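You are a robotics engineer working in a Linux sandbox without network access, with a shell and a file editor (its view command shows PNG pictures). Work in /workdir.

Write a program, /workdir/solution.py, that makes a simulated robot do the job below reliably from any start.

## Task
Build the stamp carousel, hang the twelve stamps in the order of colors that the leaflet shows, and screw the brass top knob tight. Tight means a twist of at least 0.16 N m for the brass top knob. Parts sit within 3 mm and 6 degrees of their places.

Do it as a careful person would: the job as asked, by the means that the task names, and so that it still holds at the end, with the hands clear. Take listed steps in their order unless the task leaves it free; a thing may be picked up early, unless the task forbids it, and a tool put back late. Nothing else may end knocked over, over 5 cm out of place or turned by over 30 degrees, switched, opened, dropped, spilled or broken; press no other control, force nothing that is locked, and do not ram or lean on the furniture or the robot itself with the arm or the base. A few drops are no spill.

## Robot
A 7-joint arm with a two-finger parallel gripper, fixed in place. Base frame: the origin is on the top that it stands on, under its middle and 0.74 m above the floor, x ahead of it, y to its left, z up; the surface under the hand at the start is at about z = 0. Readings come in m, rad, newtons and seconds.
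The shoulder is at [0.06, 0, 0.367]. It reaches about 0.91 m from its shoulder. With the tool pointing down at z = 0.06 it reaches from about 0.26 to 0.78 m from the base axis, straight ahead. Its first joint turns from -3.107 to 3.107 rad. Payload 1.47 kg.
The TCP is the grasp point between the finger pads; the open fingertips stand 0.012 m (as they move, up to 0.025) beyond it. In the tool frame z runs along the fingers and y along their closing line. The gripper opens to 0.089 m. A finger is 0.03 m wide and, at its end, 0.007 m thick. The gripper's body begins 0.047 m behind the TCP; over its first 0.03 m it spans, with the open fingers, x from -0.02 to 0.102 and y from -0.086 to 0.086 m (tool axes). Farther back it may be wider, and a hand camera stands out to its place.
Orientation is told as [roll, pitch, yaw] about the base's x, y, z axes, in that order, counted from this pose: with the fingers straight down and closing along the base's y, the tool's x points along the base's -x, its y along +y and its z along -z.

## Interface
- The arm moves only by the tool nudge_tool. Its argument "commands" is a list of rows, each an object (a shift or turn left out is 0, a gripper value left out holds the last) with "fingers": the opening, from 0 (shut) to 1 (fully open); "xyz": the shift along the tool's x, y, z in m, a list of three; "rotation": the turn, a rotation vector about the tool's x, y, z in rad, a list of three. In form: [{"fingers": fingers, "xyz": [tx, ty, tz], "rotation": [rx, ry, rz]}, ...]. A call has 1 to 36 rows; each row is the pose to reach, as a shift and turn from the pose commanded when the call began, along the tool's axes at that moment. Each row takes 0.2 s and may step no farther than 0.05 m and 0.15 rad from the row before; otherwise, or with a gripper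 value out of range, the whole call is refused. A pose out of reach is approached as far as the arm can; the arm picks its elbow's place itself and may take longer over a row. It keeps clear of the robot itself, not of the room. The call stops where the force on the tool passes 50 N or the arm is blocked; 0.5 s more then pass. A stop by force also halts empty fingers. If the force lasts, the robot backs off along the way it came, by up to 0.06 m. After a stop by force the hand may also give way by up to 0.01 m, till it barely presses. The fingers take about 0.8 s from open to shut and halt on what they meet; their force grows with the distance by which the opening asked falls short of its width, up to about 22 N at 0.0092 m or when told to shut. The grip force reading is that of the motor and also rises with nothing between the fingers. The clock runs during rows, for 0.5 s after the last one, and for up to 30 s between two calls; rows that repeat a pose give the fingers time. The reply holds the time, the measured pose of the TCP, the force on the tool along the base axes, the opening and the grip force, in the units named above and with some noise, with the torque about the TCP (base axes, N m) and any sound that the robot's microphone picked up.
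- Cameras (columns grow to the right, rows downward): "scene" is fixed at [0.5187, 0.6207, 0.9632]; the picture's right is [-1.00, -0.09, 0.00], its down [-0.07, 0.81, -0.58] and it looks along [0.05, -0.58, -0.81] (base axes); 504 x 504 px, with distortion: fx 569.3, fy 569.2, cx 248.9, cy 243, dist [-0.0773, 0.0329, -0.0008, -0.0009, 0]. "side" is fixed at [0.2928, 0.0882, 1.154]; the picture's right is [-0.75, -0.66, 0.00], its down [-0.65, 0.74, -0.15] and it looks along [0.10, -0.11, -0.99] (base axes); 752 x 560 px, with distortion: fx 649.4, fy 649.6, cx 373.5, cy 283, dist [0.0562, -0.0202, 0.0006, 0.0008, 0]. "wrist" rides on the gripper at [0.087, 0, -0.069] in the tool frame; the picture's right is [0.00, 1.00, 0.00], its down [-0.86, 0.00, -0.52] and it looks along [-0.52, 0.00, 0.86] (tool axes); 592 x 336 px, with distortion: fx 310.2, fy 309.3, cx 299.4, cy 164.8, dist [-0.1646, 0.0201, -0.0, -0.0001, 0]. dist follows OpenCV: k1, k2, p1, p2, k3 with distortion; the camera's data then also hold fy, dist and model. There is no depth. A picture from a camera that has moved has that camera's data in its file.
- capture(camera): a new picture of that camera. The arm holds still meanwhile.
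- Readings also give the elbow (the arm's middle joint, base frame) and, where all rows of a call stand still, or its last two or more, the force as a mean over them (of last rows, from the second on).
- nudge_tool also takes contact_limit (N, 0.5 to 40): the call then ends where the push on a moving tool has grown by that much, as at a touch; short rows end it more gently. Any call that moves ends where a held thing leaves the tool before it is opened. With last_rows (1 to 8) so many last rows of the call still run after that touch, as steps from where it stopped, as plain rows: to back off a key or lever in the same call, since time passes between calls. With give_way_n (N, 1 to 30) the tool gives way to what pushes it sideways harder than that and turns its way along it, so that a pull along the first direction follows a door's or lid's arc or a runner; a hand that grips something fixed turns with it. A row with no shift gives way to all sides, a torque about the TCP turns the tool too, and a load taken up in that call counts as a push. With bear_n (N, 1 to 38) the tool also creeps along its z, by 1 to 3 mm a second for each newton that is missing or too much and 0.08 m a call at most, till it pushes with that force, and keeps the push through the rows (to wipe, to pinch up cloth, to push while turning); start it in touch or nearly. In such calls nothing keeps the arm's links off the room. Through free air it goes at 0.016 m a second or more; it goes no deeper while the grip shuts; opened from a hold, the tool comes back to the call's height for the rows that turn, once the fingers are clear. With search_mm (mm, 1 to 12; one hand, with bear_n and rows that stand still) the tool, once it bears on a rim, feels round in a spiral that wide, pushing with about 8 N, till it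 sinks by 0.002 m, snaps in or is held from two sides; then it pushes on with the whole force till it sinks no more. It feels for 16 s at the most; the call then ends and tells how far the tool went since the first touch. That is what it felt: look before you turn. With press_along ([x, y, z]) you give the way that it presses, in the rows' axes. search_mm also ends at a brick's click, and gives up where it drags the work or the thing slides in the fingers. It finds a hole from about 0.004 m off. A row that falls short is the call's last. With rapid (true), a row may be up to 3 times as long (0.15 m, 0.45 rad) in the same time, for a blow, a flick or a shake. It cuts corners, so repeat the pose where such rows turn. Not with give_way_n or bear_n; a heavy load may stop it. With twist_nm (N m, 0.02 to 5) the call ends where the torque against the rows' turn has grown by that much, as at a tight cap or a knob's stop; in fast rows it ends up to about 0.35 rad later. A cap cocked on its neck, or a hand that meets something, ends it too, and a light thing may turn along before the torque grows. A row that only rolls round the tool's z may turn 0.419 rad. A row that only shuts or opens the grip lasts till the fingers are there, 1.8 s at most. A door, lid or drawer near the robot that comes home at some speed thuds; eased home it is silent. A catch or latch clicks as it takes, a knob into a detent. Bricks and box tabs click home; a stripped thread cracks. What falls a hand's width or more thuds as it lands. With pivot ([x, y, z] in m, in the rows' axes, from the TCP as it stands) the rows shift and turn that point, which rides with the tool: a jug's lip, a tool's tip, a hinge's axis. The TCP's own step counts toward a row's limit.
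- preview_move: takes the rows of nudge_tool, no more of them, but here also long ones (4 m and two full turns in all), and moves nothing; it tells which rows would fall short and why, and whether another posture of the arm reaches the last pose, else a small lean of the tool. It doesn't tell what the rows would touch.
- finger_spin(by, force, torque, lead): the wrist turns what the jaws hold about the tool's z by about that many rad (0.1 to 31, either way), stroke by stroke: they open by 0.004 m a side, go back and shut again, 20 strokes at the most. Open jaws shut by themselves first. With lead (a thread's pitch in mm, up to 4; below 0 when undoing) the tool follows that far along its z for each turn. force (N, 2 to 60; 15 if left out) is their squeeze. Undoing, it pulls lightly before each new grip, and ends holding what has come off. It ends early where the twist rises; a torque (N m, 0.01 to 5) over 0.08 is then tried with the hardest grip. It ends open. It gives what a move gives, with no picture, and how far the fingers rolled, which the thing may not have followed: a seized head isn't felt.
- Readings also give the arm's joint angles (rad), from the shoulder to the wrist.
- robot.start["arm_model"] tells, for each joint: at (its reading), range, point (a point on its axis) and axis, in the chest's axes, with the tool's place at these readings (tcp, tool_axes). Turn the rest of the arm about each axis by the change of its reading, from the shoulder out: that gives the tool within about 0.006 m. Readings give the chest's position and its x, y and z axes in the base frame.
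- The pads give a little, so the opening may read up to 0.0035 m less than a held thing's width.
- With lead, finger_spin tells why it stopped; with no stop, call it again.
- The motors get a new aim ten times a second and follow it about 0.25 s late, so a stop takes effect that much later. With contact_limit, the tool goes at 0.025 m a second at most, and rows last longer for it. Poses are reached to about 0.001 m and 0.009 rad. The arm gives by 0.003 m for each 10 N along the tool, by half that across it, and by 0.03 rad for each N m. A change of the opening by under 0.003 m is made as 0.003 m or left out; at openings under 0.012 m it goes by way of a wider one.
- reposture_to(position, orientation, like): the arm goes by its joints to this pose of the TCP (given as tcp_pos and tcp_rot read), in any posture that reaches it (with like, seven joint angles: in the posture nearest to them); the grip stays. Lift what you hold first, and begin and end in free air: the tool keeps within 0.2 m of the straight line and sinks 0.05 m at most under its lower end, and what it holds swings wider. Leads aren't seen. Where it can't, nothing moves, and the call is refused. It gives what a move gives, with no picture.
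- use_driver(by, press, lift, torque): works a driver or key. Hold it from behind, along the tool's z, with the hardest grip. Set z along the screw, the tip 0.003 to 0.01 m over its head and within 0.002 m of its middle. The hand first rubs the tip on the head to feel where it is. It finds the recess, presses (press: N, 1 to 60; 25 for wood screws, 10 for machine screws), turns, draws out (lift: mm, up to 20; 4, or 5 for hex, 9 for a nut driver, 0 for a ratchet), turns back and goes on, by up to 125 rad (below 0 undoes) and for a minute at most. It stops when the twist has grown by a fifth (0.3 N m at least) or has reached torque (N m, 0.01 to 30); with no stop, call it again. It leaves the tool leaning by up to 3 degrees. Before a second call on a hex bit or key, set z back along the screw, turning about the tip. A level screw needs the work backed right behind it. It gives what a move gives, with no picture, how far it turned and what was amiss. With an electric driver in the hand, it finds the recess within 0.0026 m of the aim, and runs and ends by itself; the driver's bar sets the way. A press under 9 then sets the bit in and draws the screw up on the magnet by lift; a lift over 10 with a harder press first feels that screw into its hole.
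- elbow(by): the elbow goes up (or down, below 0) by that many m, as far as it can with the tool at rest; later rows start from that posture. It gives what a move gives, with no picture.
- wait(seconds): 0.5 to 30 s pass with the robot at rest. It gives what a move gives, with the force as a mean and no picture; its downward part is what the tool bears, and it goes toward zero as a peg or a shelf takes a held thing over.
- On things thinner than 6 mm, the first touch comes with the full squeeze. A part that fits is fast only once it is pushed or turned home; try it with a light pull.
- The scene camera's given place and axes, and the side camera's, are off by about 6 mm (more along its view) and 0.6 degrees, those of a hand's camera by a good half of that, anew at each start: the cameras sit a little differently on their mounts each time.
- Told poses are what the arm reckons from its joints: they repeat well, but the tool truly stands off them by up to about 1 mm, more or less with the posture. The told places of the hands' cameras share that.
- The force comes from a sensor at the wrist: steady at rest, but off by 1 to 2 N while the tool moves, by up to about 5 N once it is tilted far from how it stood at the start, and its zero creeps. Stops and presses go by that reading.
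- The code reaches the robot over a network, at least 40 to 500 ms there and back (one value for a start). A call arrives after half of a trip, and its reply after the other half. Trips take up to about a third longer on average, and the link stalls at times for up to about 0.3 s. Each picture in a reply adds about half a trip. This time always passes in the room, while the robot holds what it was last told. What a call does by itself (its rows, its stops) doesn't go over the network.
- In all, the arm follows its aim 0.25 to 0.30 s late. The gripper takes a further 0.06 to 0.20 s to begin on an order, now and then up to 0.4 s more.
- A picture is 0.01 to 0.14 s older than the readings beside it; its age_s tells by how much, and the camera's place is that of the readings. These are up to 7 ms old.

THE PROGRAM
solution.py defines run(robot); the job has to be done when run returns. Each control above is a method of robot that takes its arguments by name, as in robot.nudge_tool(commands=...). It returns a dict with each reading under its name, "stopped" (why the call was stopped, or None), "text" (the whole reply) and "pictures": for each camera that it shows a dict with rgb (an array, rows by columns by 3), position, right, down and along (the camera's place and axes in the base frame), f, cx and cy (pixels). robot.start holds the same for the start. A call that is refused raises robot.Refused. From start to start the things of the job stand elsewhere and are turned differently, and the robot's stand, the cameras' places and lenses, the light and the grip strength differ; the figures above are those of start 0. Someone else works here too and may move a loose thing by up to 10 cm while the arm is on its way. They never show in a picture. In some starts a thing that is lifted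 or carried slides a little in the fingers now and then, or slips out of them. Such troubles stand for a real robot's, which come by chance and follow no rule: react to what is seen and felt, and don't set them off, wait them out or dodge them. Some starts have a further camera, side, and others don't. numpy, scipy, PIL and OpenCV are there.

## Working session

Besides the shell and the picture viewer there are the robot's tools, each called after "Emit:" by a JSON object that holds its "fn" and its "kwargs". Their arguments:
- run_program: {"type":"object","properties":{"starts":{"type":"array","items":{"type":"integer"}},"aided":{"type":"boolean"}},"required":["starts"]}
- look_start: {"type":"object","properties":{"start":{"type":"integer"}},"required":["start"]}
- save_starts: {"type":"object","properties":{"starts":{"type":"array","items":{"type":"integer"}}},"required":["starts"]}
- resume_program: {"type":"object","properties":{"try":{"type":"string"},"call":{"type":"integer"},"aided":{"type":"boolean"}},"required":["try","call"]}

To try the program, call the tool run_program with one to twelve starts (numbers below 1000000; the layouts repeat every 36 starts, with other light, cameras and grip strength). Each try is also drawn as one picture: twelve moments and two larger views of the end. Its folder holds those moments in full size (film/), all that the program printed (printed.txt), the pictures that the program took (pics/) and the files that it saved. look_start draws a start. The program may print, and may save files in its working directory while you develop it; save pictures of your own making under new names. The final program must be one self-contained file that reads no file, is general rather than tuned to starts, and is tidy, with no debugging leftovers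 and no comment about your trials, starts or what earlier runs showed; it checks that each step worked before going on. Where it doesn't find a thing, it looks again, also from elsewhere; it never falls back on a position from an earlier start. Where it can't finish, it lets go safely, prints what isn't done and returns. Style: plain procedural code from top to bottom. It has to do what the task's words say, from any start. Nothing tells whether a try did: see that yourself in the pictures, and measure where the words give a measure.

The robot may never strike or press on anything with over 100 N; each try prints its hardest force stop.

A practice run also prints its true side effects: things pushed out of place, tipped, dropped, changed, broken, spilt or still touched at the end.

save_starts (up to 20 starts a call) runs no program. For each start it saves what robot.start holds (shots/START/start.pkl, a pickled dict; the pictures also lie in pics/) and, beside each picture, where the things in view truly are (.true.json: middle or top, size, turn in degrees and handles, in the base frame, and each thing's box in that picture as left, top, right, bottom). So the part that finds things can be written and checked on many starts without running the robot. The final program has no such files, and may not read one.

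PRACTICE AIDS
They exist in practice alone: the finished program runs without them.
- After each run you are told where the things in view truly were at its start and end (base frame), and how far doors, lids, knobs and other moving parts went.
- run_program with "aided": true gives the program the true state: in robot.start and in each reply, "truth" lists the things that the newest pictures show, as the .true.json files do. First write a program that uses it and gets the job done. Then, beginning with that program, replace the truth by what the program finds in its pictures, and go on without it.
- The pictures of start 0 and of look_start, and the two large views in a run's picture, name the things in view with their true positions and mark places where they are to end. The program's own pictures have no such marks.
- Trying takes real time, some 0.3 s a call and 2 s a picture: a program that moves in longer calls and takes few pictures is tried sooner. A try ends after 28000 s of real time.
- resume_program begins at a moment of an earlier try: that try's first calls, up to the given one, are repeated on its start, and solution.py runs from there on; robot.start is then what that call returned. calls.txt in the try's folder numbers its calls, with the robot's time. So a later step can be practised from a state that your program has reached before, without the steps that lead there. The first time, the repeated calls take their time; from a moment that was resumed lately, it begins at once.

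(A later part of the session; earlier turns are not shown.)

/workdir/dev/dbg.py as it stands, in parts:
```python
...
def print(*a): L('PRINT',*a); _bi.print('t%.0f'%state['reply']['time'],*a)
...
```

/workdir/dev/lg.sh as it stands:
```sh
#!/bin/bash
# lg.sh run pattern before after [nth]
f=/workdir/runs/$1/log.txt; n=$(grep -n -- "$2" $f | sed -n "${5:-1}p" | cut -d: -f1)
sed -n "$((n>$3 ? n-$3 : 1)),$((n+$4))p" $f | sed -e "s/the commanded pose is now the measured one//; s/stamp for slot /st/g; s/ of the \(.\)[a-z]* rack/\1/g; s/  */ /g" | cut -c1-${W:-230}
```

Emit:
{"fn": "run_program", "kwargs": {"starts": [100,101,102,103,104,105,106,107,108,109,110,111], "aided": false}}

```text
start 100: the program ran to its end; ended at 874 s after 328 calls; force stops 0; side effects: none; picture: runs/019_start100/film.png
truly, at the start (base frame, m): carousel stand middle [0.503, 0.03, 0.115], turned -120.0 degrees; long sleeve middle [0.274, -0.062, 0.029], turned -135.0 degrees; large stamp rack middle [0.759, 0.256, 0.014], turned -133.0 degrees; red stamp middle [0.267, -0.243, 0.032], turned -135.0 degrees; orange stamp middle [0.355, -0.243, 0.032], turned -135.0 degrees; yellow stamp middle [0.311, -0.112, 0.032], turned -135.0 degrees; green stamp middle [0.399, -0.112, 0.032], turned -135.0 degrees; teal stamp middle [0.223, -0.199, 0.032], turned -135.0 degrees; blue stamp middle [0.443, -0.156, 0.032], turned -135.0 degrees; purple stamp middle [0.311, -0.199, 0.032], turned -135.0 degrees; pink stamp middle [0.311, -0.287, 0.032], turned -135.0 degrees; long sleeve middle [0.217, -0.118, 0.029], turned -135.0 degrees; small stamp rack middle [0.572, 0.233, 0.014], turned -133.0 degrees; black stamp middle [0.399, -0.199, 0.032], turned -135.0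 degrees; white stamp middle [0.267, -0.156, 0.032], turned -135.0 degrees; brown stamp middle [0.355, -0.156, 0.032], turned -135.0 degrees
truly, at the end (base frame, m): carousel stand middle [0.503, 0.03, 0.115], turned -120.0 degrees; long sleeve middle [0.503, 0.03, 0.047], turned -155.0 degrees; large stamp rack middle [0.503, 0.03, 0.082], turned -137.0 degrees; red stamp middle [0.548, 0.071, 0.067], turned -127.0 degrees; orange stamp middle [0.505, 0.091, 0.066], turned -92.0 degrees; yellow stamp middle [0.461, 0.075, 0.066], turned -92.0 degrees; green stamp middle [0.441, 0.031, 0.067], turned -49.0 degrees; teal stamp middle [0.459, -0.013, 0.069], turned 87.0 degrees; blue stamp middle [0.502, -0.033, 0.069], turned 72.0 degrees; purple stamp middle [0.546, -0.016, 0.069], turned 88.0 degrees; pink stamp middle [0.565, 0.027, 0.068], turned 179.0 degrees; long sleeve middle [0.503, 0.03, 0.117], turned -97.0 degrees; small stamp rack middle [0.503, 0.03, 0.152], turned -136.0 degrees; black stamp middle [0.532, 0.058, 0.137], turned -145.0 degrees; white stamp middle [0.475, 0.057, 0.137], turned -44.0 degrees; brown stamp middle [0.475, 0.001, 0.138], turned -26.0 degrees
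t873 Done.

start 101: the program ran to its end; ended at 991 s after 381 calls; force stops 0; side effects: none; picture: runs/019_start101/film.png
truly, at the start (base frame, m): carousel stand middle [0.454, 0.085, 0.115], turned -153.0 degrees; long sleeve middle [0.238, -0.026, 0.029], turned -135.0 degrees; large stamp rack middle [0.735, 0.264, 0.014], turned -143.0 degrees; red stamp middle [0.232, -0.208, 0.032], turned -135.0 degrees; orange stamp middle [0.32, -0.208, 0.032], turned -135.0 degrees; yellow stamp middle [0.276, -0.076, 0.032], turned -135.0 degrees; green stamp middle [0.363, -0.076, 0.032], turned -135.0 degrees; teal stamp middle [0.188, -0.164, 0.032], turned -135.0 degrees; blue stamp middle [0.407, -0.12, 0.032], turned -135.0 degrees; purple stamp middle [0.276, -0.164, 0.032], turned -135.0 degrees; pink stamp middle [0.276, -0.252, 0.032], turned -135.0 degrees; long sleeve middle [0.182, -0.083, 0.029], turned -135.0 degrees; small stamp rack middle [0.547, 0.277, 0.014], turned -143.0 degrees; black stamp middle [0.363, -0.164, 0.032], turned -135.0 degrees; white stamp middle [0.232, -0.12, 0.032], turned -135.0 degrees; brown stamp middle [0.32, -0.12, 0.032], turned -135.0 degrees
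truly, at the end (base frame, m): carousel stand middle [0.454, 0.085, 0.115], turned -153.0 degrees; long sleeve middle [0.454, 0.085, 0.047], turned -158.0 degrees; large stamp rack middle [0.454, 0.085, 0.082], turned -173.0 degrees; red stamp middle [0.516, 0.093, 0.067], turned -160.0 degrees; orange stamp middle [0.492, 0.133, 0.066], turned -130.0 degrees; yellow stamp middle [0.446, 0.146, 0.066], turned -88.0 degrees; green stamp middle [0.407, 0.123, 0.067], turned -81.0 degrees; teal stamp middle [0.394, 0.077, 0.068], turned 53.0 degrees; blue stamp middle [0.417, 0.036, 0.069], turned 7.0 degrees; purple stamp middle [0.462, 0.023, 0.069], turned 94.0 degrees; pink stamp middle [0.504, 0.047, 0.068], turned 141.0 degrees; long sleeve middle [0.454, 0.085, 0.117], turned -6.0 degrees; small stamp rack middle [0.454, 0.085, 0.152], turned -84.0 degrees; black stamp middle [0.495, 0.09, 0.137], turned 171.0 degrees; white stamp middle [0.45, 0.125, 0.137], turned -61.0 degrees; brown stamp middle [0.415, 0.08, 0.138], turned -60.0 degrees
t501 ['heard: thud']
t501 Trying again: the small rack slipped out of the fingers.
t990 Done.

start 102: the program ran to its end; ended at 948 s after 358 calls; force stops 0; side effects: none; picture: runs/019_start102/film.png
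truly, at the start (base frame, m): carousel stand middle [0.397, -0.361, 0.115], turned 168.0 degrees; long sleeve middle [0.2, -0.237, 0.029], turned -180.0 degrees; large stamp rack middle [0.75, -0.393, 0.014], turned 161.0 degrees; red stamp middle [0.067, -0.361, 0.032], turned -180.0 degrees; orange stamp middle [0.129, -0.423, 0.032], turned -180.0 degrees; yellow stamp middle [0.191, -0.299, 0.032], turned -180.0 degrees; green stamp middle [0.253, -0.361, 0.032], turned -180.0 degrees; teal stamp middle [0.067, -0.299, 0.032], turned -180.0 degrees; blue stamp middle [0.253, -0.423, 0.032], turned -180.0 degrees; purple stamp middle [0.129, -0.361, 0.032], turned -180.0 degrees; pink stamp middle [0.067, -0.423, 0.032], turned -180.0 degrees; long sleeve middle [0.12, -0.237, 0.029], turned -180.0 degrees; small stamp rack middle [0.656, -0.23, 0.014], turned 161.0 degrees; black stamp middle [0.191, -0.423, 0.032], turned -180.0 degrees; white stamp middle [0.129, -0.299, 0.032], turned -180.0 degrees; brown stamp middle [0.191, -0.361, 0.032], turned -180.0 degrees
truly, at the end (base frame, m): carousel stand middle [0.397, -0.362, 0.115], turned 168.0 degrees; long sleeve middle [0.397, -0.361, 0.047], turned 136.0 degrees; large stamp rack middle [0.397, -0.362, 0.082], turned 123.0 degrees; red stamp middle [0.449, -0.329, 0.066], turned -142.0 degrees; orange stamp middle [0.41, -0.302, 0.066], turned -106.0 degrees; yellow stamp middle [0.362, -0.31, 0.068], turned -100.0 degrees; green stamp middle [0.336, -0.35, 0.069], turned -51.0 degrees; teal stamp middle [0.346, -0.396, 0.069], turned 80.0 degrees; blue stamp middle [0.385, -0.424, 0.069], turned 85.0 degrees; purple stamp middle [0.432, -0.414, 0.068], turned 169.0 degrees; pink stamp middle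 [0.458, -0.374, 0.067], turned 172.0 degrees; long sleeve middle [0.397, -0.362, 0.117], turned -146.0 degrees; small stamp rack middle [0.398, -0.362, 0.152], turned -148.0 degrees; black stamp middle [0.431, -0.341, 0.137], turned 175.0 degrees; white stamp middle [0.376, -0.328, 0.138], turned -64.0 degrees; brown stamp middle [0.364, -0.384, 0.139], turned -41.0 degrees
t947 Done.

start 103: the program ran to its end; ended at 961 s after 354 calls; force stops 0; side effects: none; picture: runs/019_start103/film.png
truly, at the start (base frame, m): carousel stand middle [0.554, 0.043, 0.115], turned -130.0 degrees; long sleeve middle [0.309, -0.026, 0.029], turned -135.0 degrees; large stamp rack middle [0.792, 0.255, 0.014], turned -144.0 degrees; red stamp middle [0.303, -0.208, 0.032], turned -135.0 degrees; orange stamp middle [0.39, -0.208, 0.032], turned -135.0 degrees; yellow stamp middle [0.346, -0.076, 0.032], turned -135.0 degrees; green stamp middle [0.434, -0.076, 0.032], turned -135.0 degrees; teal stamp middle [0.259, -0.164, 0.032], turned -135.0 degrees; blue stamp middle [0.478, -0.12, 0.032], turned -135.0 degrees; purple stamp middle [0.346, -0.164, 0.032], turned -135.0 degrees; pink stamp middle [0.346, -0.252, 0.032], turned -135.0 degrees; long sleeve middle [0.252, -0.083, 0.029], turned -135.0 degrees; small stamp rack middle [0.605, 0.27, 0.014], turned -144.0 degrees; black stamp middle [0.434, -0.164, 0.032], turned -135.0 degrees; white stamp middle [0.303, -0.12, 0.032], turned -135.0 degrees; brown stamp middle [0.39, -0.12, 0.032], turned -135.0 degrees
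truly, at the end (base frame, m): carousel stand middle [0.554, 0.043, 0.115], turned -130.0 degrees; long sleeve middle [0.554, 0.043, 0.047], turned -161.0 degrees; large stamp rack middle [0.554, 0.043, 0.082], turned -139.0 degrees; red stamp middle [0.6, 0.085, 0.067], turned -139.0 degrees; orange stamp middle [0.557, 0.105, 0.066], turned -103.0 degrees; yellow stamp middle [0.513, 0.089, 0.066], turned -92.0 degrees; green stamp middle [0.492, 0.046, 0.067], turned -48.0 degrees; teal stamp middle [0.508, 0.001, 0.069], turned 40.0 degrees; blue stamp middle [0.551, -0.019, 0.069], turned 87.0 degrees; purple stamp middle [0.595, -0.003, 0.069], turned 84.0 degrees; pink stamp middle [0.617, 0.04, 0.068], turned 177.0 degrees; long sleeve middle [0.554, 0.043, 0.117], turned -134.0 degrees; small stamp rack middle [0.554, 0.044, 0.152], turned -138.0 degrees; black stamp middle [0.583, 0.07, 0.137], turned -158.0 degrees; white stamp middle [0.528, 0.073, 0.137], turned -63.0 degrees; brown stamp middle [0.525, 0.017, 0.138], turned -33.0 degrees
t960 Done.

start 104: the program ran to its end; ended at 919 s after 370 calls; force stops 0; side effects: none; picture: runs/019_start104/film.png
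truly, at the start (base frame, m): carousel stand middle [0.453, -0.042, 0.115], turned -139.0 degrees; long sleeve middle [0.238, -0.097, 0.029], turned -135.0 degrees; large stamp rack middle [0.711, 0.231, 0.014], turned -111.0 degrees; red stamp middle [0.232, -0.279, 0.032], turned -135.0 degrees; orange stamp middle [0.32, -0.279, 0.032], turned -135.0 degrees; yellow stamp middle [0.276, -0.147, 0.032], turned -135.0 degrees; green stamp middle [0.363, -0.147, 0.032], turned -135.0 degrees; teal stamp middle [0.188, -0.235, 0.032], turned -135.0 degrees; blue stamp middle [0.407, -0.191, 0.032], turned -135.0 degrees; purple stamp middle [0.276, -0.235, 0.032], turned -135.0 degrees; pink stamp middle [0.276, -0.322, 0.032], turned -135.0 degrees; long sleeve middle [0.182, -0.153, 0.029], turned -135.0 degrees; small stamp rack middle [0.547, 0.14, 0.014], turned -111.0 degrees; black stamp middle [0.363, -0.235, 0.032], turned -135.0 degrees; white stamp middle [0.232, -0.191, 0.032], turned -135.0 degrees; brown stamp middle [0.32, -0.191, 0.032], turned -135.0 degrees
truly, at the end (base frame, m): carousel stand middle [0.453, -0.042, 0.115], turned -139.0 degrees; long sleeve middle [0.453, -0.042, 0.047], turned -164.0 degrees; large stamp rack middle [0.453, -0.041, 0.082], turned -114.0 degrees; red stamp middle [0.51, -0.019, 0.067], turned -141.0 degrees; orange stamp middle [0.478, 0.015, 0.066], turned -105.0 degrees; yellow stamp middle [0.431, 0.016, 0.066], turned -75.0 degrees; green stamp middle [0.396, -0.016, 0.067], turned -63.0 degrees; teal stamp middle [0.396, -0.064, 0.068], turned 68.0 degrees; blue stamp middle [0.429, -0.098, 0.069], turned 62.0 degrees; purple stamp middle [0.476, -0.098, 0.069], turned 67.0 degrees; pink stamp middle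 [0.511, -0.067, 0.068], turned 112.0 degrees; long sleeve middle [0.453, -0.042, 0.117], turned -25.0 degrees; small stamp rack middle [0.453, -0.042, 0.152], turned -70.0 degrees; black stamp middle [0.491, -0.027, 0.137], turned -154.0 degrees; white stamp middle [0.44, -0.004, 0.137], turned -61.0 degrees; brown stamp middle [0.416, -0.055, 0.138], turned 36.0 degrees
t918 Done.

start 105: the program ran to its end; ended at 995 s after 363 calls; force stops 0; side effects: none; picture: runs/019_start105/film.png
truly, at the start (base frame, m): carousel stand middle [0.532, 0.026, 0.115], turned -132.0 degrees; long sleeve middle [0.309, -0.026, 0.029], turned -135.0 degrees; large stamp rack middle [0.823, 0.274, 0.014], turned -127.0 degrees; red stamp middle [0.303, -0.208, 0.032], turned -135.0 degrees; orange stamp middle [0.39, -0.208, 0.032], turned -135.0 degrees; yellow stamp middle [0.346, -0.076, 0.032], turned -135.0 degrees; green stamp middle [0.434, -0.076, 0.032], turned -135.0 degrees; teal stamp middle [0.259, -0.164, 0.032], turned -135.0 degrees; blue stamp middle [0.478, -0.12, 0.032], turned -135.0 degrees; purple stamp middle [0.346, -0.164, 0.032], turned -135.0 degrees; pink stamp middle [0.346, -0.252, 0.032], turned -135.0 degrees; small stamp rack middle [0.639, 0.234, 0.014], turned -127.0 degrees; black stamp middle [0.434, -0.164, 0.032], turned -135.0 degrees; white stamp middle [0.303, -0.12, 0.032], turned -135.0 degrees; brown stamp middle [0.39, -0.12, 0.032], turned -135.0 degrees; grey stamp middle [0.39, -0.033, 0.032], turned -135.0 degrees
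truly, at the end (base frame, m): carousel stand middle [0.533, 0.026, 0.115], turned -132.0 degrees; large stamp rack middle [0.533, 0.026, 0.082], turned 176.0 degrees; red stamp middle [0.58, 0.066, 0.067], turned -140.0 degrees; orange stamp middle [0.538, 0.087, 0.066], turned -101.0 degrees; yellow stamp middle [0.494, 0.073, 0.066], turned -92.0 degrees; green stamp middle [0.472, 0.031, 0.067], turned -41.0 degrees; teal stamp middle [0.487, -0.014, 0.069], turned 42.0 degrees; small stamp rack middle [0.533, 0.026, 0.152], turned -52.0 degrees; black stamp middle [0.565, 0.051, 0.137], turned 176.0 degrees; white stamp middle [0.508, 0.056, 0.137], turned -64.0 degrees; brown stamp middle [0.502, 0.0, 0.138], turned -33.0 degrees; clip dish middle [0.533, 0.026, 0.2], turned -120.0 degrees; brass top knob middle [0.533, 0.026, 0.227], turned -70.0 degrees; stamp tray middle [0.348, -0.12, 0.008], turned -135.0 degrees; carousel parts tray middle [0.747, 0.255, 0.007], turned -127.0 degrees
t994 Done.

start 106: the program ran to its end; ended at 896 s after 354 calls; force stops 0; side effects: none; picture: runs/019_start106/film.png
truly, at the start (base frame, m): carousel stand middle [0.574, 0.07, 0.115], turned -136.0 degrees; long sleeve middle [0.344, 0.009, 0.029], turned -135.0 degrees; large stamp rack middle [0.821, 0.288, 0.014], turned -139.0 degrees; red stamp middle [0.338, -0.173, 0.032], turned -135.0 degrees; orange stamp middle [0.426, -0.173, 0.032], turned -135.0 degrees; yellow stamp middle [0.382, -0.041, 0.032], turned -135.0 degrees; green stamp middle [0.47, -0.041, 0.032], turned -135.0 degrees; teal stamp middle [0.294, -0.129, 0.032], turned -135.0 degrees; blue stamp middle [0.513, -0.085, 0.032], turned -135.0 degrees;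 purple stamp middle [0.382, -0.129, 0.032], turned -135.0 degrees; pink stamp middle [0.382, -0.216, 0.032], turned -135.0 degrees; long sleeve middle [0.288, -0.047, 0.029], turned -135.0 degrees; small stamp rack middle [0.633, 0.286, 0.014], turned -139.0 degrees; black stamp middle [0.47, -0.129, 0.032], turned -135.0 degrees; white stamp middle [0.338, -0.085, 0.032], turned -135.0 degrees; brown stamp middle [0.426, -0.085, 0.032], turned -135.0 degrees
truly, at the end (base frame, m): carousel stand middle [0.574, 0.07, 0.115], turned -137.0 degrees; long sleeve middle [0.574, 0.07, 0.047], turned -167.0 degrees; large stamp rack middle [0.575, 0.07, 0.082], turned -176.0 degrees; red stamp middle [0.615, 0.116, 0.066], turned -140.0 degrees; orange stamp middle [0.57, 0.131, 0.066], turned -102.0 degrees; yellow stamp middle [0.527, 0.11, 0.067], turned -85.0 degrees; green stamp middle [0.513, 0.064, 0.068], turned -40.0 degrees; teal stamp middle [0.534, 0.022, 0.069], turned 47.0 degrees; blue stamp middle [0.58, 0.007, 0.069], turned 89.0 degrees; purple stamp middle [0.622, 0.028, 0.069], turned 92.0 degrees; long sleeve middle [0.574, 0.07, 0.117], turned -144.0 degrees; small stamp rack middle [0.575, 0.07, 0.152], turned -130.0 degrees; black stamp middle [0.6, 0.1, 0.137], turned -152.0 degrees; white stamp middle [0.544, 0.094, 0.137], turned -61.0 degrees; brown stamp middle [0.55, 0.038, 0.138], turned -20.0 degrees; grey stamp middle [0.606, 0.044, 0.138], turned 117.0 degrees
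t896 Done.

start 107: the program ran to its end; ended at 990 s after 365 calls; force stops 0; side effects: none; picture: runs/019_start107/film.png
truly, at the start (base frame, m): carousel stand middle [0.429, 0.0, 0.115], turned -128.0 degrees; long sleeve middle [0.203, -0.062, 0.029], turned -135.0 degrees; large stamp rack middle [0.666, 0.24, 0.014], turned -133.0 degrees; red stamp middle [0.197, -0.243, 0.032], turned -135.0 degrees; orange stamp middle [0.284, -0.243, 0.032], turned -135.0 degrees; yellow stamp middle [0.24, -0.112, 0.032], turned -135.0 degrees; green stamp middle [0.328, -0.112, 0.032], turned -135.0 degrees; teal stamp middle [0.153, -0.199, 0.032], turned -135.0 degrees; blue stamp middle [0.372, -0.156, 0.032], turned -135.0 degrees; purple stamp middle [0.24, -0.199, 0.032], turned -135.0 degrees; pink stamp middle [0.24, -0.287, 0.032], turned -135.0 degrees; long sleeve middle [0.146, -0.118, 0.029], turned -135.0 degrees; small stamp rack middle [0.479, 0.217, 0.014], turned -133.0 degrees; black stamp middle [0.328, -0.199, 0.032], turned -135.0 degrees; white stamp middle [0.197, -0.156, 0.032], turned -135.0 degrees; brown stamp middle [0.284, -0.156, 0.032], turned -135.0 degrees
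truly, at the end (base frame, m): carousel stand middle [0.43, 0.001, 0.115], turned -128.0 degrees; long sleeve middle [0.429, 0.001, 0.047], turned -128.0 degrees; large stamp rack middle [0.43, 0.001, 0.082], turned -146.0 degrees; red stamp middle [0.48, 0.035, 0.067], turned -127.0 degrees; orange stamp middle [0.441, 0.06, 0.066], turned -93.0 degrees; yellow stamp middle [0.395, 0.051, 0.066], turned -12.0 degrees; green stamp middle [0.369, 0.011, 0.067], turned -53.0 degrees; teal stamp middle [0.379, -0.035, 0.069], turned 129.0 degrees; blue stamp middle [0.417, -0.06, 0.069], turned 82.0 degrees; purple stamp middle [0.465, -0.05, 0.069], turned 124.0 degrees; pink stamp middle [0.49, -0.01, 0.068], turned -148.0 degrees; long sleeve middle [0.429, 0.001, 0.117], turned -13.0 degrees; small stamp rack middle [0.43, 0.001, 0.152], turned -58.0 degrees; black stamp middle [0.463, 0.022, 0.137], turned -153.0 degrees; white stamp middle [0.408, 0.034, 0.137], turned -4.0 degrees; brown stamp middle [0.396, -0.021, 0.138], turned 99.0 degrees
t990 Done.

start 108: the program ran to its end; ended at 1094 s after 447 calls; force stops 0; side effects: none; picture: runs/019_start108/film.png
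truly, at the start (base frame, m): carousel stand middle [0.441, -0.002, 0.115], turned -99.0 degrees; long sleeve middle [0.229, -0.086, 0.029], turned -136.0 degrees; large stamp rack middle [0.756, 0.172, 0.014], turned -149.0 degrees; red stamp middle [0.22, -0.268, 0.032], turned -136.0 degrees; orange stamp middle [0.308, -0.269, 0.032], turned -136.0 degrees; yellow stamp middle [0.266, -0.137, 0.032], turned -136.0 degrees; green stamp middle [0.354, -0.138, 0.032], turned -136.0 degrees; teal stamp middle [0.177, -0.223, 0.032], turned -136.0 degrees; blue stamp middle [0.397, -0.182, 0.032], turned -136.0 degrees; purple stamp middle [0.265, -0.224, 0.032], turned -136.0 degrees; pink stamp middle [0.264, -0.312, 0.032], turned -136.0 degrees; long sleeve middle [0.172, -0.142, 0.029], turned -136.0 degrees; small stamp rack middle [0.571, 0.204, 0.014], turned -149.0 degrees; black stamp middle [0.352, -0.226, 0.032], turned -136.0 degrees; white stamp middle [0.221, -0.18, 0.032], turned -136.0 degrees; brown stamp middle [0.309, -0.181, 0.032], turned -136.0 degrees
truly, at the end (base frame, m): carousel stand middle [0.442, -0.002, 0.115], turned -99.0 degrees; long sleeve middle [0.442, -0.002, 0.047], turned -153.0 degrees; large stamp rack middle [0.442, -0.002, 0.082], turned -153.0 degrees; red stamp middle [0.497, 0.027, 0.068], turned -143.0 degrees; orange stamp middle [0.461, 0.056, 0.067], turned -99.0 degrees; yellow stamp middle [0.415, 0.052, 0.066], turned -70.0 degrees; green stamp middle [0.383, 0.016, 0.067], turned -58.0 degrees; teal stamp middle [0.387, -0.032, 0.068], turned 73.0 degrees; blue stamp middle [0.424, -0.062, 0.069], turned 60.0 degrees; purple stamp middle [0.471, -0.056, 0.069], turned 116.0 degrees; pink stamp middle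 [0.502, -0.021, 0.069], turned 118.0 degrees; long sleeve middle [0.441, -0.002, 0.117], turned -16.0 degrees; small stamp rack middle [0.441, -0.002, 0.152], turned -65.0 degrees; black stamp middle [0.478, 0.015, 0.138], turned -160.0 degrees; white stamp middle [0.424, 0.033, 0.137], turned -53.0 degrees; brown stamp middle [0.405, -0.02, 0.138], turned -137.0 degrees
t577 Trying again: the stamp for slot 3 of the small rack slipped out of the fingers.
t1094 Done.

start 109: the program ran to its end; ended at 883 s after 344 calls; force stops 0; side effects: none; picture: runs/019_start109/film.png
truly, at the start (base frame, m): carousel stand middle [0.446, -0.353, 0.115], turned -177.0 degrees; long sleeve middle [0.2, -0.234, 0.029], turned -180.0 degrees; large stamp rack middle [0.769, -0.363, 0.014], turned 175.0 degrees; red stamp middle [0.068, -0.359, 0.032], turned -180.0 degrees; orange stamp middle [0.13, -0.421, 0.032], turned -180.0 degrees; yellow stamp middle [0.191, -0.296, 0.032], turned -180.0 degrees; green stamp middle [0.254, -0.358, 0.032], turned -180.0 degrees; teal stamp middle [0.067, -0.297, 0.032], turned -180.0 degrees; blue stamp middle [0.254, -0.42, 0.032], turned -180.0 degrees; purple stamp middle [0.13, -0.359, 0.032], turned -180.0 degrees; pink stamp middle [0.068, -0.421, 0.032], turned -180.0 degrees; long sleeve middle [0.12, -0.235, 0.029], turned -180.0 degrees; small stamp rack middle [0.639, -0.228, 0.014], turned 175.0 degrees; black stamp middle [0.192, -0.42, 0.032], turned -180.0 degrees; white stamp middle [0.129, -0.297, 0.032], turned -180.0 degrees; brown stamp middle [0.192, -0.358, 0.032], turned -180.0 degrees
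truly, at the end (base frame, m): carousel stand middle [0.446, -0.353, 0.115], turned -177.0 degrees; long sleeve middle [0.446, -0.353, 0.047], turned 152.0 degrees; large stamp rack middle [0.446, -0.353, 0.082], turned 177.0 degrees; red stamp middle [0.508, -0.356, 0.066], turned -179.0 degrees; orange stamp middle [0.493, -0.31, 0.066], turned -143.0 degrees; yellow stamp middle [0.449, -0.29, 0.066], turned -138.0 degrees; green stamp middle [0.404, -0.307, 0.068], turned -90.0 degrees; teal stamp middle [0.384, -0.351, 0.069], turned -9.0 degrees; blue stamp middle [0.401, -0.396, 0.069], turned 24.0 degrees; purple stamp middle [0.444, -0.416, 0.069], turned 80.0 degrees; pink stamp middle [0.489, -0.399, 0.068], turned 134.0 degrees; long sleeve middle [0.446, -0.353, 0.117], turned -154.0 degrees; small stamp rack middle [0.447, -0.353, 0.152], turned 178.0 degrees; black stamp middle [0.485, -0.354, 0.137], turned 165.0 degrees; white stamp middle [0.448, -0.313, 0.137], turned -104.0 degrees; brown stamp middle [0.407, -0.353, 0.138], turned -76.0 degrees
t883 Done.

start 110: the program ran to its end; ended at 989 s after 410 calls; force stops 0; side effects: none; picture: runs/019_start110/film.png
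truly, at the start (base frame, m): carousel stand middle [0.314, -0.335, 0.115], turned -174.0 degrees; long sleeve middle [0.1, -0.237, 0.029], turned -180.0 degrees; large stamp rack middle [0.675, -0.392, 0.014], turned -180.0 degrees; red stamp middle [-0.033, -0.361, 0.032], turned -180.0 degrees; orange stamp middle [0.029, -0.423, 0.032], turned -180.0 degrees; yellow stamp middle [0.091, -0.299, 0.032], turned -180.0 degrees; green stamp middle [0.153, -0.361, 0.032], turned -180.0 degrees; teal stamp middle [-0.033, -0.299, 0.032], turned -180.0 degrees; blue stamp middle [0.153, -0.423, 0.032], turned -180.0 degrees; purple stamp middle [0.029, -0.361, 0.032], turned -180.0 degrees; pink stamp middle [-0.033, -0.423, 0.032], turned -180.0 degrees; long sleeve middle [0.02, -0.237, 0.029], turned -180.0 degrees; small stamp rack middle [0.532, -0.27, 0.014], turned -180.0 degrees; black stamp middle [0.091, -0.423, 0.032], turned -180.0 degrees; white stamp middle [0.029, -0.299, 0.032], turned -180.0 degrees; brown stamp middle [0.091, -0.361, 0.032], turned -180.0 degrees
truly, at the end (base frame, m): carousel stand middle [0.314, -0.335, 0.115], turned -174.0 degrees; long sleeve middle [0.314, -0.335, 0.117], turned -95.0 degrees; large stamp rack middle [0.314, -0.335, 0.082], turned 159.0 degrees; red stamp middle [0.371, -0.312, 0.066], turned -142.0 degrees; orange stamp middle [0.336, -0.277, 0.066], turned -110.0 degrees; yellow stamp middle [0.288, -0.279, 0.067], turned -108.0 degrees; green stamp middle [0.256, -0.314, 0.068], turned -65.0 degrees; teal stamp middle [0.258, -0.361, 0.069], turned 71.0 degrees; blue stamp middle [0.292, -0.394, 0.069], turned 61.0 degrees; purple stamp middle [0.34, -0.392, 0.068], turned 158.0 degrees; pink stamp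 middle [0.371, -0.358, 0.067], turned -158.0 degrees; long sleeve middle [0.314, -0.335, 0.047], turned -174.0 degrees; small stamp rack middle [0.315, -0.335, 0.152], turned -155.0 degrees; black stamp middle [0.35, -0.318, 0.137], turned 136.0 degrees; white stamp middle [0.297, -0.301, 0.137], turned -16.0 degrees; brown stamp middle [0.278, -0.353, 0.139], turned -42.0 degrees
t153 Trying again: the large rack slipped out of the fingers.
t542 Trying again: the stamp for slot 2 of the small rack slipped out of the fingers.
t989 Done.

start 111: the program ran to its end; ended at 934 s after 344 calls; force stops 0; side effects: none; picture: runs/019_start111/film.png
truly, at the start (base frame, m): carousel stand middle [0.503, 0.027, 0.115], turned -139.0 degrees; long sleeve middle [0.274, -0.062, 0.029], turned -135.0 degrees; large stamp rack middle [0.762, 0.262, 0.014], turned -130.0 degrees; red stamp middle [0.267, -0.243, 0.032], turned -135.0 degrees; orange stamp middle [0.355, -0.243, 0.032], turned -135.0 degrees; yellow stamp middle [0.311, -0.112, 0.032], turned -135.0 degrees; green stamp middle [0.399, -0.112, 0.032], turned -135.0 degrees; teal stamp middle [0.223, -0.199, 0.032], turned -135.0 degrees; blue stamp middle [0.443, -0.156, 0.032], turned -135.0 degrees; purple stamp middle [0.311, -0.199, 0.032], turned -135.0 degrees; pink stamp middle [0.311, -0.287, 0.032], turned -135.0 degrees; long sleeve middle [0.217, -0.118, 0.029], turned -135.0 degrees; small stamp rack middle [0.577, 0.231, 0.014], turned -130.0 degrees; black stamp middle [0.399, -0.199, 0.032], turned -135.0 degrees; white stamp middle [0.267, -0.156, 0.032], turned -135.0 degrees; brown stamp middle [0.355, -0.156, 0.032], turned -135.0 degrees
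truly, at the end (base frame, m): carousel stand middle [0.503, 0.027, 0.115], turned -139.0 degrees; long sleeve middle [0.503, 0.027, 0.047], turned -170.0 degrees; large stamp rack middle [0.504, 0.027, 0.082], turned -141.0 degrees; red stamp middle [0.565, 0.021, 0.068], turned -177.0 degrees; orange stamp middle [0.552, 0.066, 0.066], turned -141.0 degrees; yellow stamp middle [0.51, 0.089, 0.066], turned -138.0 degrees; green stamp middle [0.464, 0.074, 0.066], turned -97.0 degrees; teal stamp middle [0.441, 0.032, 0.068], turned 39.0 degrees; blue stamp middle [0.456, -0.013, 0.069], turned -5.0 degrees; purple stamp middle [0.498, -0.036, 0.069], turned 40.0 degrees; pink stamp middle [0.543, -0.022, 0.069], turned 129.0 degrees; long sleeve middle [0.503, 0.027, 0.117], turned -111.0 degrees; small stamp rack middle [0.504, 0.027, 0.152], turned -96.0 degrees; black stamp middle [0.544, 0.023, 0.138], turned 164.0 degrees; white stamp middle [0.508, 0.068, 0.137], turned -99.0 degrees; brown stamp middle [0.464, 0.031, 0.138], turned -77.0 degrees
t934 Done.
```

```bash
cd /workdir && for s in 100 101 102 103 104 105 106 107 108 109 110 111; do echo "== $s: $(grep -c finge runs/019_start$s/log.txt) | $(grep 'finge0' runs/019_start$s/log.txt | tail -1 | sed 's/.*q \[[^]]*\]//' | cut -c1-200) | $(grep 'knob seen' runs/019_start$s/log.txt | tail -1 | sed 's/.*knob seen//')"; done; ls runs/019_start110 | grep -v '^v[0-9]'; ls runs/019_start110/film
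```

```text
== 100: 3 |  fingers rolled: 7.54 strokes: 5 stopped: the twist at the wrist rose to the torque asked for | : 0.7799 [-0.0002 -0.0002  0.2148]
== 101: 4 |  fingers rolled: 7.295 strokes: 5 stopped: the twist at the wrist rose to the torque asked for | : 0.8119 [0.     0.0002 0.2159]
== 102: 3 |  fingers rolled: 7.453 strokes: 5 stopped: the twist at the wrist rose to the torque asked for | : 0.8197 [0.0001 0.     0.2157]
== 103: 3 |  fingers rolled: 7.47 strokes: 5 stopped: the twist at the wrist rose to the torque asked for | : 0.7530 [-0.0007 -0.0007  0.2144]
== 104: 3 |  fingers rolled: 7.575 strokes: 5 stopped: the twist at the wrist rose to the torque asked for | : 0.7961 [0.0005 0.0001 0.2153]
== 105: 3 |  fingers rolled: 7.575 strokes: 5 stopped: the twist at the wrist rose to the torque asked for | : 0.8086 [0.     0.0002 0.2157]
== 106: 3 |  fingers rolled: 7.453 strokes: 5 stopped: the twist at the wrist rose to the torque asked for | : 0.7284 [-0.0001  0.0003  0.2153]
== 107: 3 |  fingers rolled: 7.732 strokes: 5 stopped: the twist at the wrist rose to the torque asked for | : 0.7550 [0.     0.0007 0.2153]
== 108: 4 |  fingers rolled: 7.295 strokes: 5 stopped: the twist at the wrist rose to the torque asked for | : 0.7951 [0.0003 0.     0.2152]
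== 109: 3 |  fingers rolled: 7.191 strokes: 5 stopped: the twist at the wrist rose to the torque asked for | : 0.8007 [-0.0003 -0.0001  0.2151]
== 110: 5 |  fingers rolled: 7.121 strokes: 5 stopped: the twist at the wrist rose to the torque asked for | : 0.7547 [ 0.0003 -0.      0.2152]
== 111: 3 |  fingers rolled: 7.557 strokes: 5 stopped: the twist at the wrist rose to the torque asked for | : 0.7723 [ 0.0005 -0.0002  0.2152]
calls.txt
film
film.png
log.txt
pics
printed.txt
solution.py
00_0s.png
01_26s.png
02_65s.png
03_146s.png
04_186s.png
05_234s.png
06_294s.png
07_368s.png
08_457s.png
09_630s.png
10_777s.png
11_989s.png
```

View /workdir/runs/019_start110/film.png

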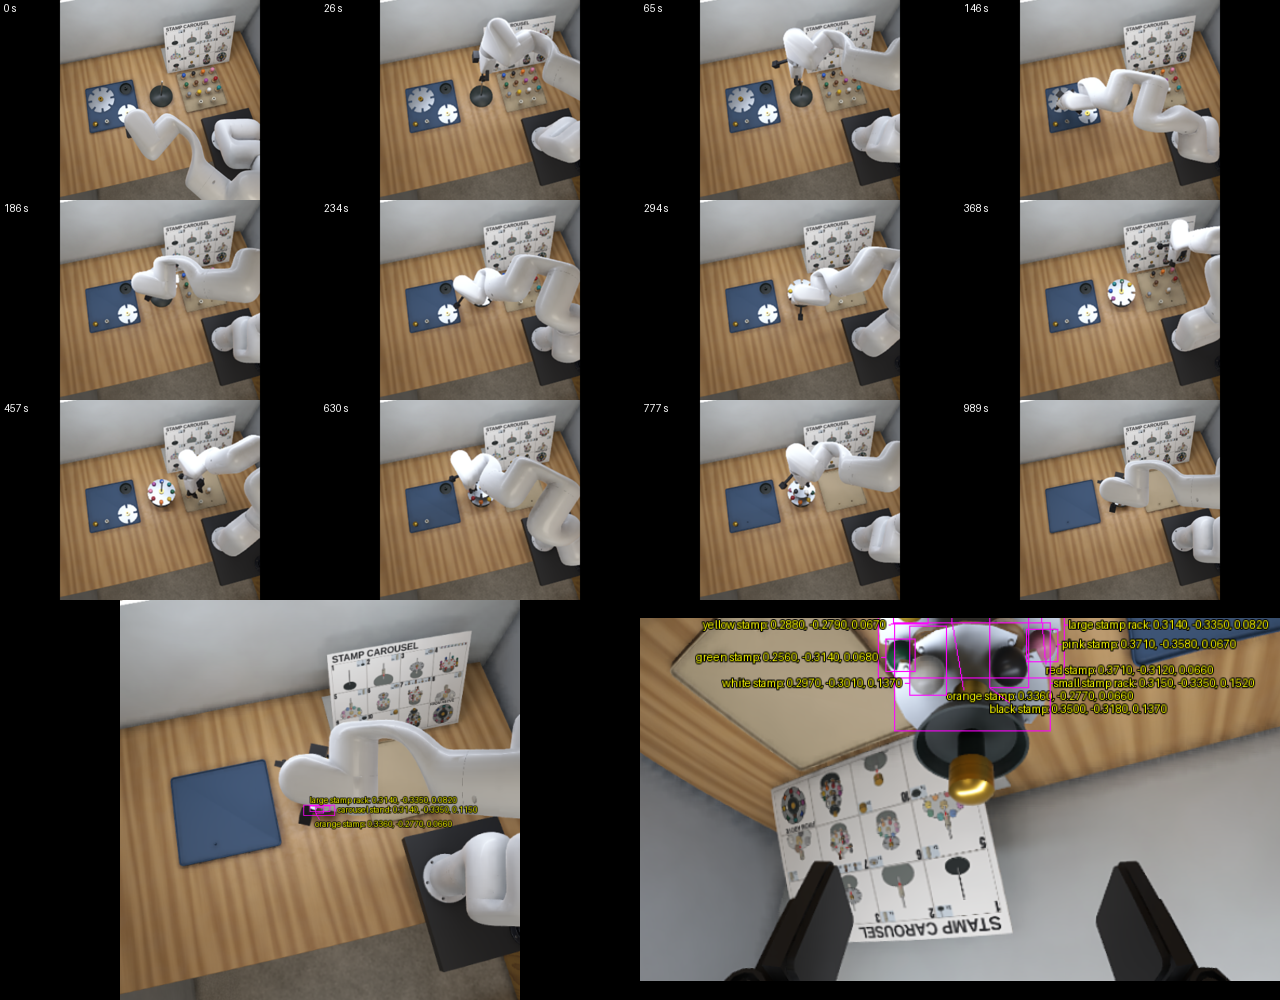

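```bash
cd /workdir && cat > dev/margins.py <<'E'
import sys,re,glob,collections,numpy as np
vals=collections.defaultdict(list); cnt=collections.Counter()
for d in sorted(glob.glob('runs/%s_start*'%sys.argv[1])):
    txt=open(d+'/log.txt').read()
    for key in ('rod seen','stand seen','part seen','on seat seen','head seen','large rack seen','small rack seen','knob seen'):
        for m in re.finditer(r'(?<![a-z] )'+key+r': ([-\d.]+)' if key in('seat seen',) else key+r': ([-\d.]+)',txt): vals[key].append((float(m.group(1)),d[-3:]))
    for m in re.finditer(r'(?<!on )seat seen: ([-\d.]+)',txt): vals['seat'].append((float(m.group(1)),d[-3:]))
    print(d,{k:len(re.findall(r'> %s'%k,txt)) for k in('hunt','put_down','take_hung_stamp','find_stand','restore_posture','measure_rod')},'refused',txt.count('REFUSED'),'out of reach',txt.count('out of reach'),'maxF',max(np.linalg.norm(eval(f)) for f in re.findall(r' F (\[[^\]]*\])',txt)).round(1))
for k,v in vals.items():
    v.sort(); print(k,len(v),'low',v[:5],'median',v[len(v)//2][0],'high',v[-1])
E
python dev/margins.py 019
```

```text
runs/019_start100 {'hunt': 0, 'put_down': 0, 'take_hung_stamp': 0, 'find_stand': 0, 'restore_posture': 0, 'measure_rod': 7} refused 0 out of reach 0 maxF 6.8
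runs/019_start101 {'hunt': 1, 'put_down': 0, 'take_hung_stamp': 0, 'find_stand': 0, 'restore_posture': 4, 'measure_rod': 7} refused 0 out of reach 0 maxF 10.2
runs/019_start102 {'hunt': 0, 'put_down': 0, 'take_hung_stamp': 0, 'find_stand': 0, 'restore_posture': 2, 'measure_rod': 7} refused 0 out of reach 0 maxF 6.8
runs/019_start103 {'hunt': 0, 'put_down': 0, 'take_hung_stamp': 1, 'find_stand': 0, 'restore_posture': 3, 'measure_rod': 7} refused 0 out of reach 0 maxF 7.2
runs/019_start104 {'hunt': 1, 'put_down': 0, 'take_hung_stamp': 0, 'find_stand': 0, 'restore_posture': 4, 'measure_rod': 7} refused 0 out of reach 0 maxF 7.9
runs/019_start105 {'hunt': 0, 'put_down': 0, 'take_hung_stamp': 0, 'find_stand': 0, 'restore_posture': 2, 'measure_rod': 7} refused 0 out of reach 0 maxF 7.3
runs/019_start106 {'hunt': 0, 'put_down': 0, 'take_hung_stamp': 0, 'find_stand': 0, 'restore_posture': 2, 'measure_rod': 7} refused 0 out of reach 0 maxF 7.2
runs/019_start107 {'hunt': 0, 'put_down': 0, 'take_hung_stamp': 0, 'find_stand': 0, 'restore_posture': 5, 'measure_rod': 7} refused 0 out of reach 0 maxF 7.4
runs/019_start108 {'hunt': 2, 'put_down': 3, 'take_hung_stamp': 1, 'find_stand': 0, 'restore_posture': 7, 'measure_rod': 7} refused 0 out of reach 0 maxF 7.8
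runs/019_start109 {'hunt': 0, 'put_down': 0, 'take_hung_stamp': 1, 'find_stand': 0, 'restore_posture': 3, 'measure_rod': 7} refused 0 out of reach 0 maxF 4.7
runs/019_start110 {'hunt': 3, 'put_down': 2, 'take_hung_stamp': 0, 'find_stand': 0, 'restore_posture': 8, 'measure_rod': 7} refused 0 out of reach 0 maxF 2.6
runs/019_start111 {'hunt': 0, 'put_down': 0, 'take_hung_stamp': 0, 'find_stand': 0, 'restore_posture': 3, 'measure_rod': 7} refused 0 out of reach 0 maxF 7.5
rod seen 84 low [(0.616, '105'), (0.6941, '108'), (0.7022, '105'), (0.7128, '109'), (0.7129, '105')] median 0.8242 high (0.9458, '102')
stand seen 84 low [(0.5198, '105'), (0.5216, '108'), (0.5449, '107'), (0.571, '100'), (0.5768, '105')] median 0.6858 high (0.9474, '102')
part seen 240 low [(0.5405, '106'), (0.5656, '100'), (0.5701, '110'), (0.5749, '109'), (0.5781, '106')] median 0.7961 high (0.9862, '105')
on seat seen 72 low [(0.6226, '110'), (0.6346, '100'), (0.6361, '108'), (0.6397, '102'), (0.6412, '109')] median 0.7314 high (0.9105, '102')
head seen 150 low [(0.6476, '106'), (0.6797, '110'), (0.6895, '102'), (0.6954, '100'), (0.7094, '109')] median 0.9137 high (0.9929, '107')
large rack seen 318 low [(0.6589, '103'), (0.6679, '110'), (0.6789, '108'), (0.6854, '106'), (0.6943, '103')] median 0.7973 high (0.9178, '104')
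small rack seen 114 low [(0.6103, '103'), (0.6232, '103'), (0.6328, '106'), (0.6421, '103'), (0.7004, '103')] median 0.7896 high (0.9183, '108')
knob seen 12 low [(0.7284, '106'), (0.753, '103'), (0.7547, '110'), (0.755, '107'), (0.7723, '111')] median 0.7951 high (0.8197, '102')
seat 84 low [(-0.002, '108'), (-0.0016, '102'), (-0.0015, '103'), (-0.0014, '102'), (-0.0014, '106')] median -0.0003 high (0.0052, '101')
```

```bash
cd /workdir && W=260 bash dev/lg.sh 019_start104 "> hunt" 5 22 1 | grep -v "picture v" ; echo; grep -n "seat seen: 0.00[3-9]" runs/019_start*/log.txt | cut -c1-200; grep -h -B12 "part seen: 0.5" runs/019_start*/log.txt | grep "> pick\|part seen" | cut -c1-120
```

```text
 [235] nudge17 t511 [0.3199, -0.1893, 0.0703] [-0.0, -0.2, -1.08] F [0.2, 0.0, -0.8] w 0.04 q [-0.1, 0.3, -0.7, 2.8, -1.1, -0.1, -1.7]
 [236] nudge1 t513 [0.3199, -0.1886, 0.0701] [-0.0, -0.2, -1.08] F [0.3, 0.0, -1.1] w 0.0 q [-0.1, 0.3, -0.7, 2.8, -1.1, -0.1, -1.7]
 [237] nudge1 t514 [0.3198, -0.1886, 0.0701] [-0.0, -0.2, -1.08] F [0.3, 0.0, -0.9] w 0.04 q [-0.1, 0.3, -0.7, 2.8, -1.1, -0.2, -1.7]
 [238] nudge4 t515 [0.3143, -0.1786, 0.1284] [-0.0, -0.2, -1.08] F [0.0, -0.1, -1.3] w 0.04 q [-0.3, -0.1, -0.4, 2.9, -0.7, 0.2, -2.1]
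>>> hunt st3s@[ 0.3208 -0.1902 0.004 ]
 [239] nudge7 t517 [0.332, -0.1167, 0.2345] [0.0, -0.05, -1.72] F [0.5, 0.0, -1.3] w 0.0888 q [-0.2, -0.5, -0.2, 2.8, -0.2, 0.8, -1.6]
 [241] nudge12 t520 [0.3944, -0.1899, 0.2347] [-0.0, -0.05, -3.14] F [0.4, -0.1, -1.0] w 0.0888 q [-0.4, -0.1, -0.1, 2.4, -0.1, 0.9, -0.5]
 [243] nudge5 t524 [0.3097, -0.1507, 0.1775] [0.0, -0.06, -3.09] F [0.2, 0.0, -1.1] w 0.0888 q [-0.4, -0.3, -0.1, 2.8, -0.1, 0.7, -0.5]
 [245] nudge12 t528 [0.2881, -0.1254, 0.1776] [0.0, -0.06, -1.7] F [0.1, -0.3, -1.0] w 0.0888 q [-0.2, -0.5, -0.3, 3.0, -0.3, 0.6, -1.7]
<<< hunt part seen: 0.8095 [ 0. 0.0006 -0. ] stray 1 seen: stamp@[ 0.2846 -0.1518 0.0039] 0.8680 stamp@[ 0.2854 -0.1509 0.004 ] 0.8221 [0. 0. 1.] colour seen: 0.0324 st3s
>>> plan_grasp st3s@[ 0.2854 -0.1509 0.004 ]
<<< plan_grasp {'cost': 0.072, 'yaw': -1.94, 'lean': 0.2, 'opening': 0.04, 'room': 0.027}
 [247] nudge5 t531 [0.2919, -0.135, 0.1433] [0.0, -0.2, -1.94] F [0.3, -0.3, -1.1] w 0.04 q [-0.4, -0.3, -0.1, 3.0, -0.5, 0.5, -1.2]
 [249] nudge17 t535 [0.286, -0.149, 0.0696] [-0.01, -0.2, -1.94] F [0.2, -0.1, -0.8] w 0.04 q [-0.5, 0.1, -0.2, 2.9, -1.0, 0.2, -0.8]
 [250] nudge1 t536 [0.2861, -0.149, 0.0695] [-0.0, -0.2, -1.94] F [0.2, -0.3, -0.8] w 0.0231 q [-0.5, 0.1, -0.2, 2.9, -1.0, 0.2, -0.8]
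>>> lift
 [251] nudge6 t538 [0.2851, -0.1487, 0.1341] [-0.0, -0.2, -1.94] F [0.1, -0.1, -1.2] w 0.0231 q [-0.4, -0.2, -0.1, 2.9, -0.5, 0.4, -1.2]
<<< lift part seen: 0.7826 [ 0.0002 0.0001 -0. ]
<< pick True
>> see_rack small rack@[ 0.4537 -0.0414 0.142 ] 2.2743
 [252] nudge11 t541 [0.3825, 0.0431, 0.3112] [0.0, -0.26, -0.87] F [0.1, -0.2, -1.4] w 0.0231 q [0.2, -0.6, 0.0, 2.7, -0.2, 1.0, -1.9]

runs/019_start101/log.txt:465:< thread  seat seen: 0.0052 [-0.0008 -0.0025  0.1472]
runs/019_start102/log.txt:390:< thread  seat seen: 0.0030 [-0.0003  0.001   0.095 ]
runs/019_start108/log.txt:462:< thread  seat seen: 0.0032 [-0.0006 -0.0008  0.1452]
runs/019_start111/log.txt:620:< thread  seat seen: 0.0031 [-0.0006 -0.0001  0.1911]
>> pick stamp for slot 8 of the large rack@[ 0.3113 -0.2879  0.004 ]
<<< lift  part seen: 0.5989 [-0.0005  0.0001  0.0001]
>> pick stamp for slot 2 of the small rack@[ 0.2675 -0.1566  0.004 ]
<<< lift  part seen: 0.5656 [-0.0005 -0.0001  0.0001]
>> pick stamp for slot 8 of the large rack@[ 0.3458 -0.2494  0.004 ]
<<< lift  part seen: 0.5973 [-0.0005  0.0002  0.0001]
>> pick stamp for slot 8 of the large rack@[ 0.277  -0.3214  0.004 ]
<<< lift  part seen: 0.5879 [-0.0008  0.0005  0.0002]
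>> pick stamp for slot 8 of the large rack@[ 0.3811 -0.2177  0.004 ]
<<< lift  part seen: 0.5781 [-0.0004  0.0001  0.0001]
>> pick stamp for slot 2 of the small rack@[ 0.3372 -0.0861  0.004 ]
<<< lift  part seen: 0.5405 [ 0.0003  0.0006 -0.0001]
>> pick stamp for slot 8 of the large rack@[ 0.2647 -0.3116  0.004 ]
<<< lift  part seen: 0.5910 [ 0. -0. -0.]
>> pick stamp for slot 2 of the small rack@[ 0.1287 -0.2959  0.004 ]
<<< lift  part seen: 0.5749 [-0.001  -0.0003  0.0002]
>> pick stamp for slot 2 of the small rack@[ 0.0286 -0.2989  0.0631]
<<< hunt  part seen: 0.5701 [-0.001   0.0002  0.0002] stray 1 seen: stamp@[ 0.0047 -0.2835  0.0192] 0.8073 stamp@[ 0.004
>> pick stamp for slot 2 of the small rack@[ 0.3921 -0.1326  0.    ]
<<< lift  part seen: 0.5998 [-0.0021 -0.0017  0.0004]
```

```bash
cd /workdir && grep -n "Trouble\|OutOfReach" src/*.py | cut -c1-170
```

```text
src/e_motion.py:16:class Trouble(Exception):
src/e_motion.py:20:class OutOfReach(Trouble):
src/e_motion.py:89:        raise Trouble(f"the {held['name']} slipped out of the fingers")
src/f_room.py:174:        raise Trouble(f"the arm was stopped on its way: {state['reply']['stopped']}")
src/f_room.py:175:    raise OutOfReach("the arm can't get to where it has to be")
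src/g_looking.py:29:    except OutOfReach:
src/g_looking.py:101:    raise Trouble("the stand can't be found")
src/g_looking.py:138:    raise Trouble("the stand and the leaflet can't be found")
src/g_looking.py:203:    raise Trouble("the order of the colours can't be read")
src/g_looking.py:247:    raise Trouble(f"the {thing['name']} can't be found")
src/h_handling.py:131:    raise Trouble(f"the {thing['name']} can't be picked up")
src/h_handling.py:193:        raise Trouble(f"there is no room to put the {held['name']} down")
src/h_handling.py:210:    raise Trouble(f"there is no room to take the {thing['name']}")
src/h_handling.py:222:    raise Trouble(f"the {thing['name']} can't be gripped as its place needs")
src/h_handling.py:248:        raise Trouble(f"there is no room to put the {held['name']} on the rod")
src/h_handling.py:296:        raise Trouble(f"the {thing['name']} didn't go down to its seat")
src/h_handling.py:323:        raise Trouble(f"the {thing['name']} isn't on its seat")
src/h_handling.py:382:    raise Trouble(f"the {rack['name']} can't be made out on the rod")
src/h_handling.py:406:        raise Trouble(f"the {rack['name']} has been turned")
src/h_handling.py:413:        raise Trouble(f"the {stamp['name']} didn't go into its slot")
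src/h_handling.py:420:        raise Trouble(f"the {stamp['name']} can't be gripped in its slot")
src/h_handling.py:472:        raise Trouble(f"there is no room to hang stamps on the {rack['name']}")
src/h_handling.py:481:        raise Trouble(f"no slot of the {rack['name']} can be reached")
src/h_handling.py:511:    raise Trouble(f"the stamps don't hang on the {rack['name']} as they should")
src/h_handling.py:552:        raise Trouble("the knob didn't come tight")
src/i_run.py:10:        except (Trouble, robot.Refused) as trouble:
src/i_run.py:36:    except (Trouble, robot.Refused):
src/i_run.py:57:    except (Trouble, robot.Refused) as trouble:
```

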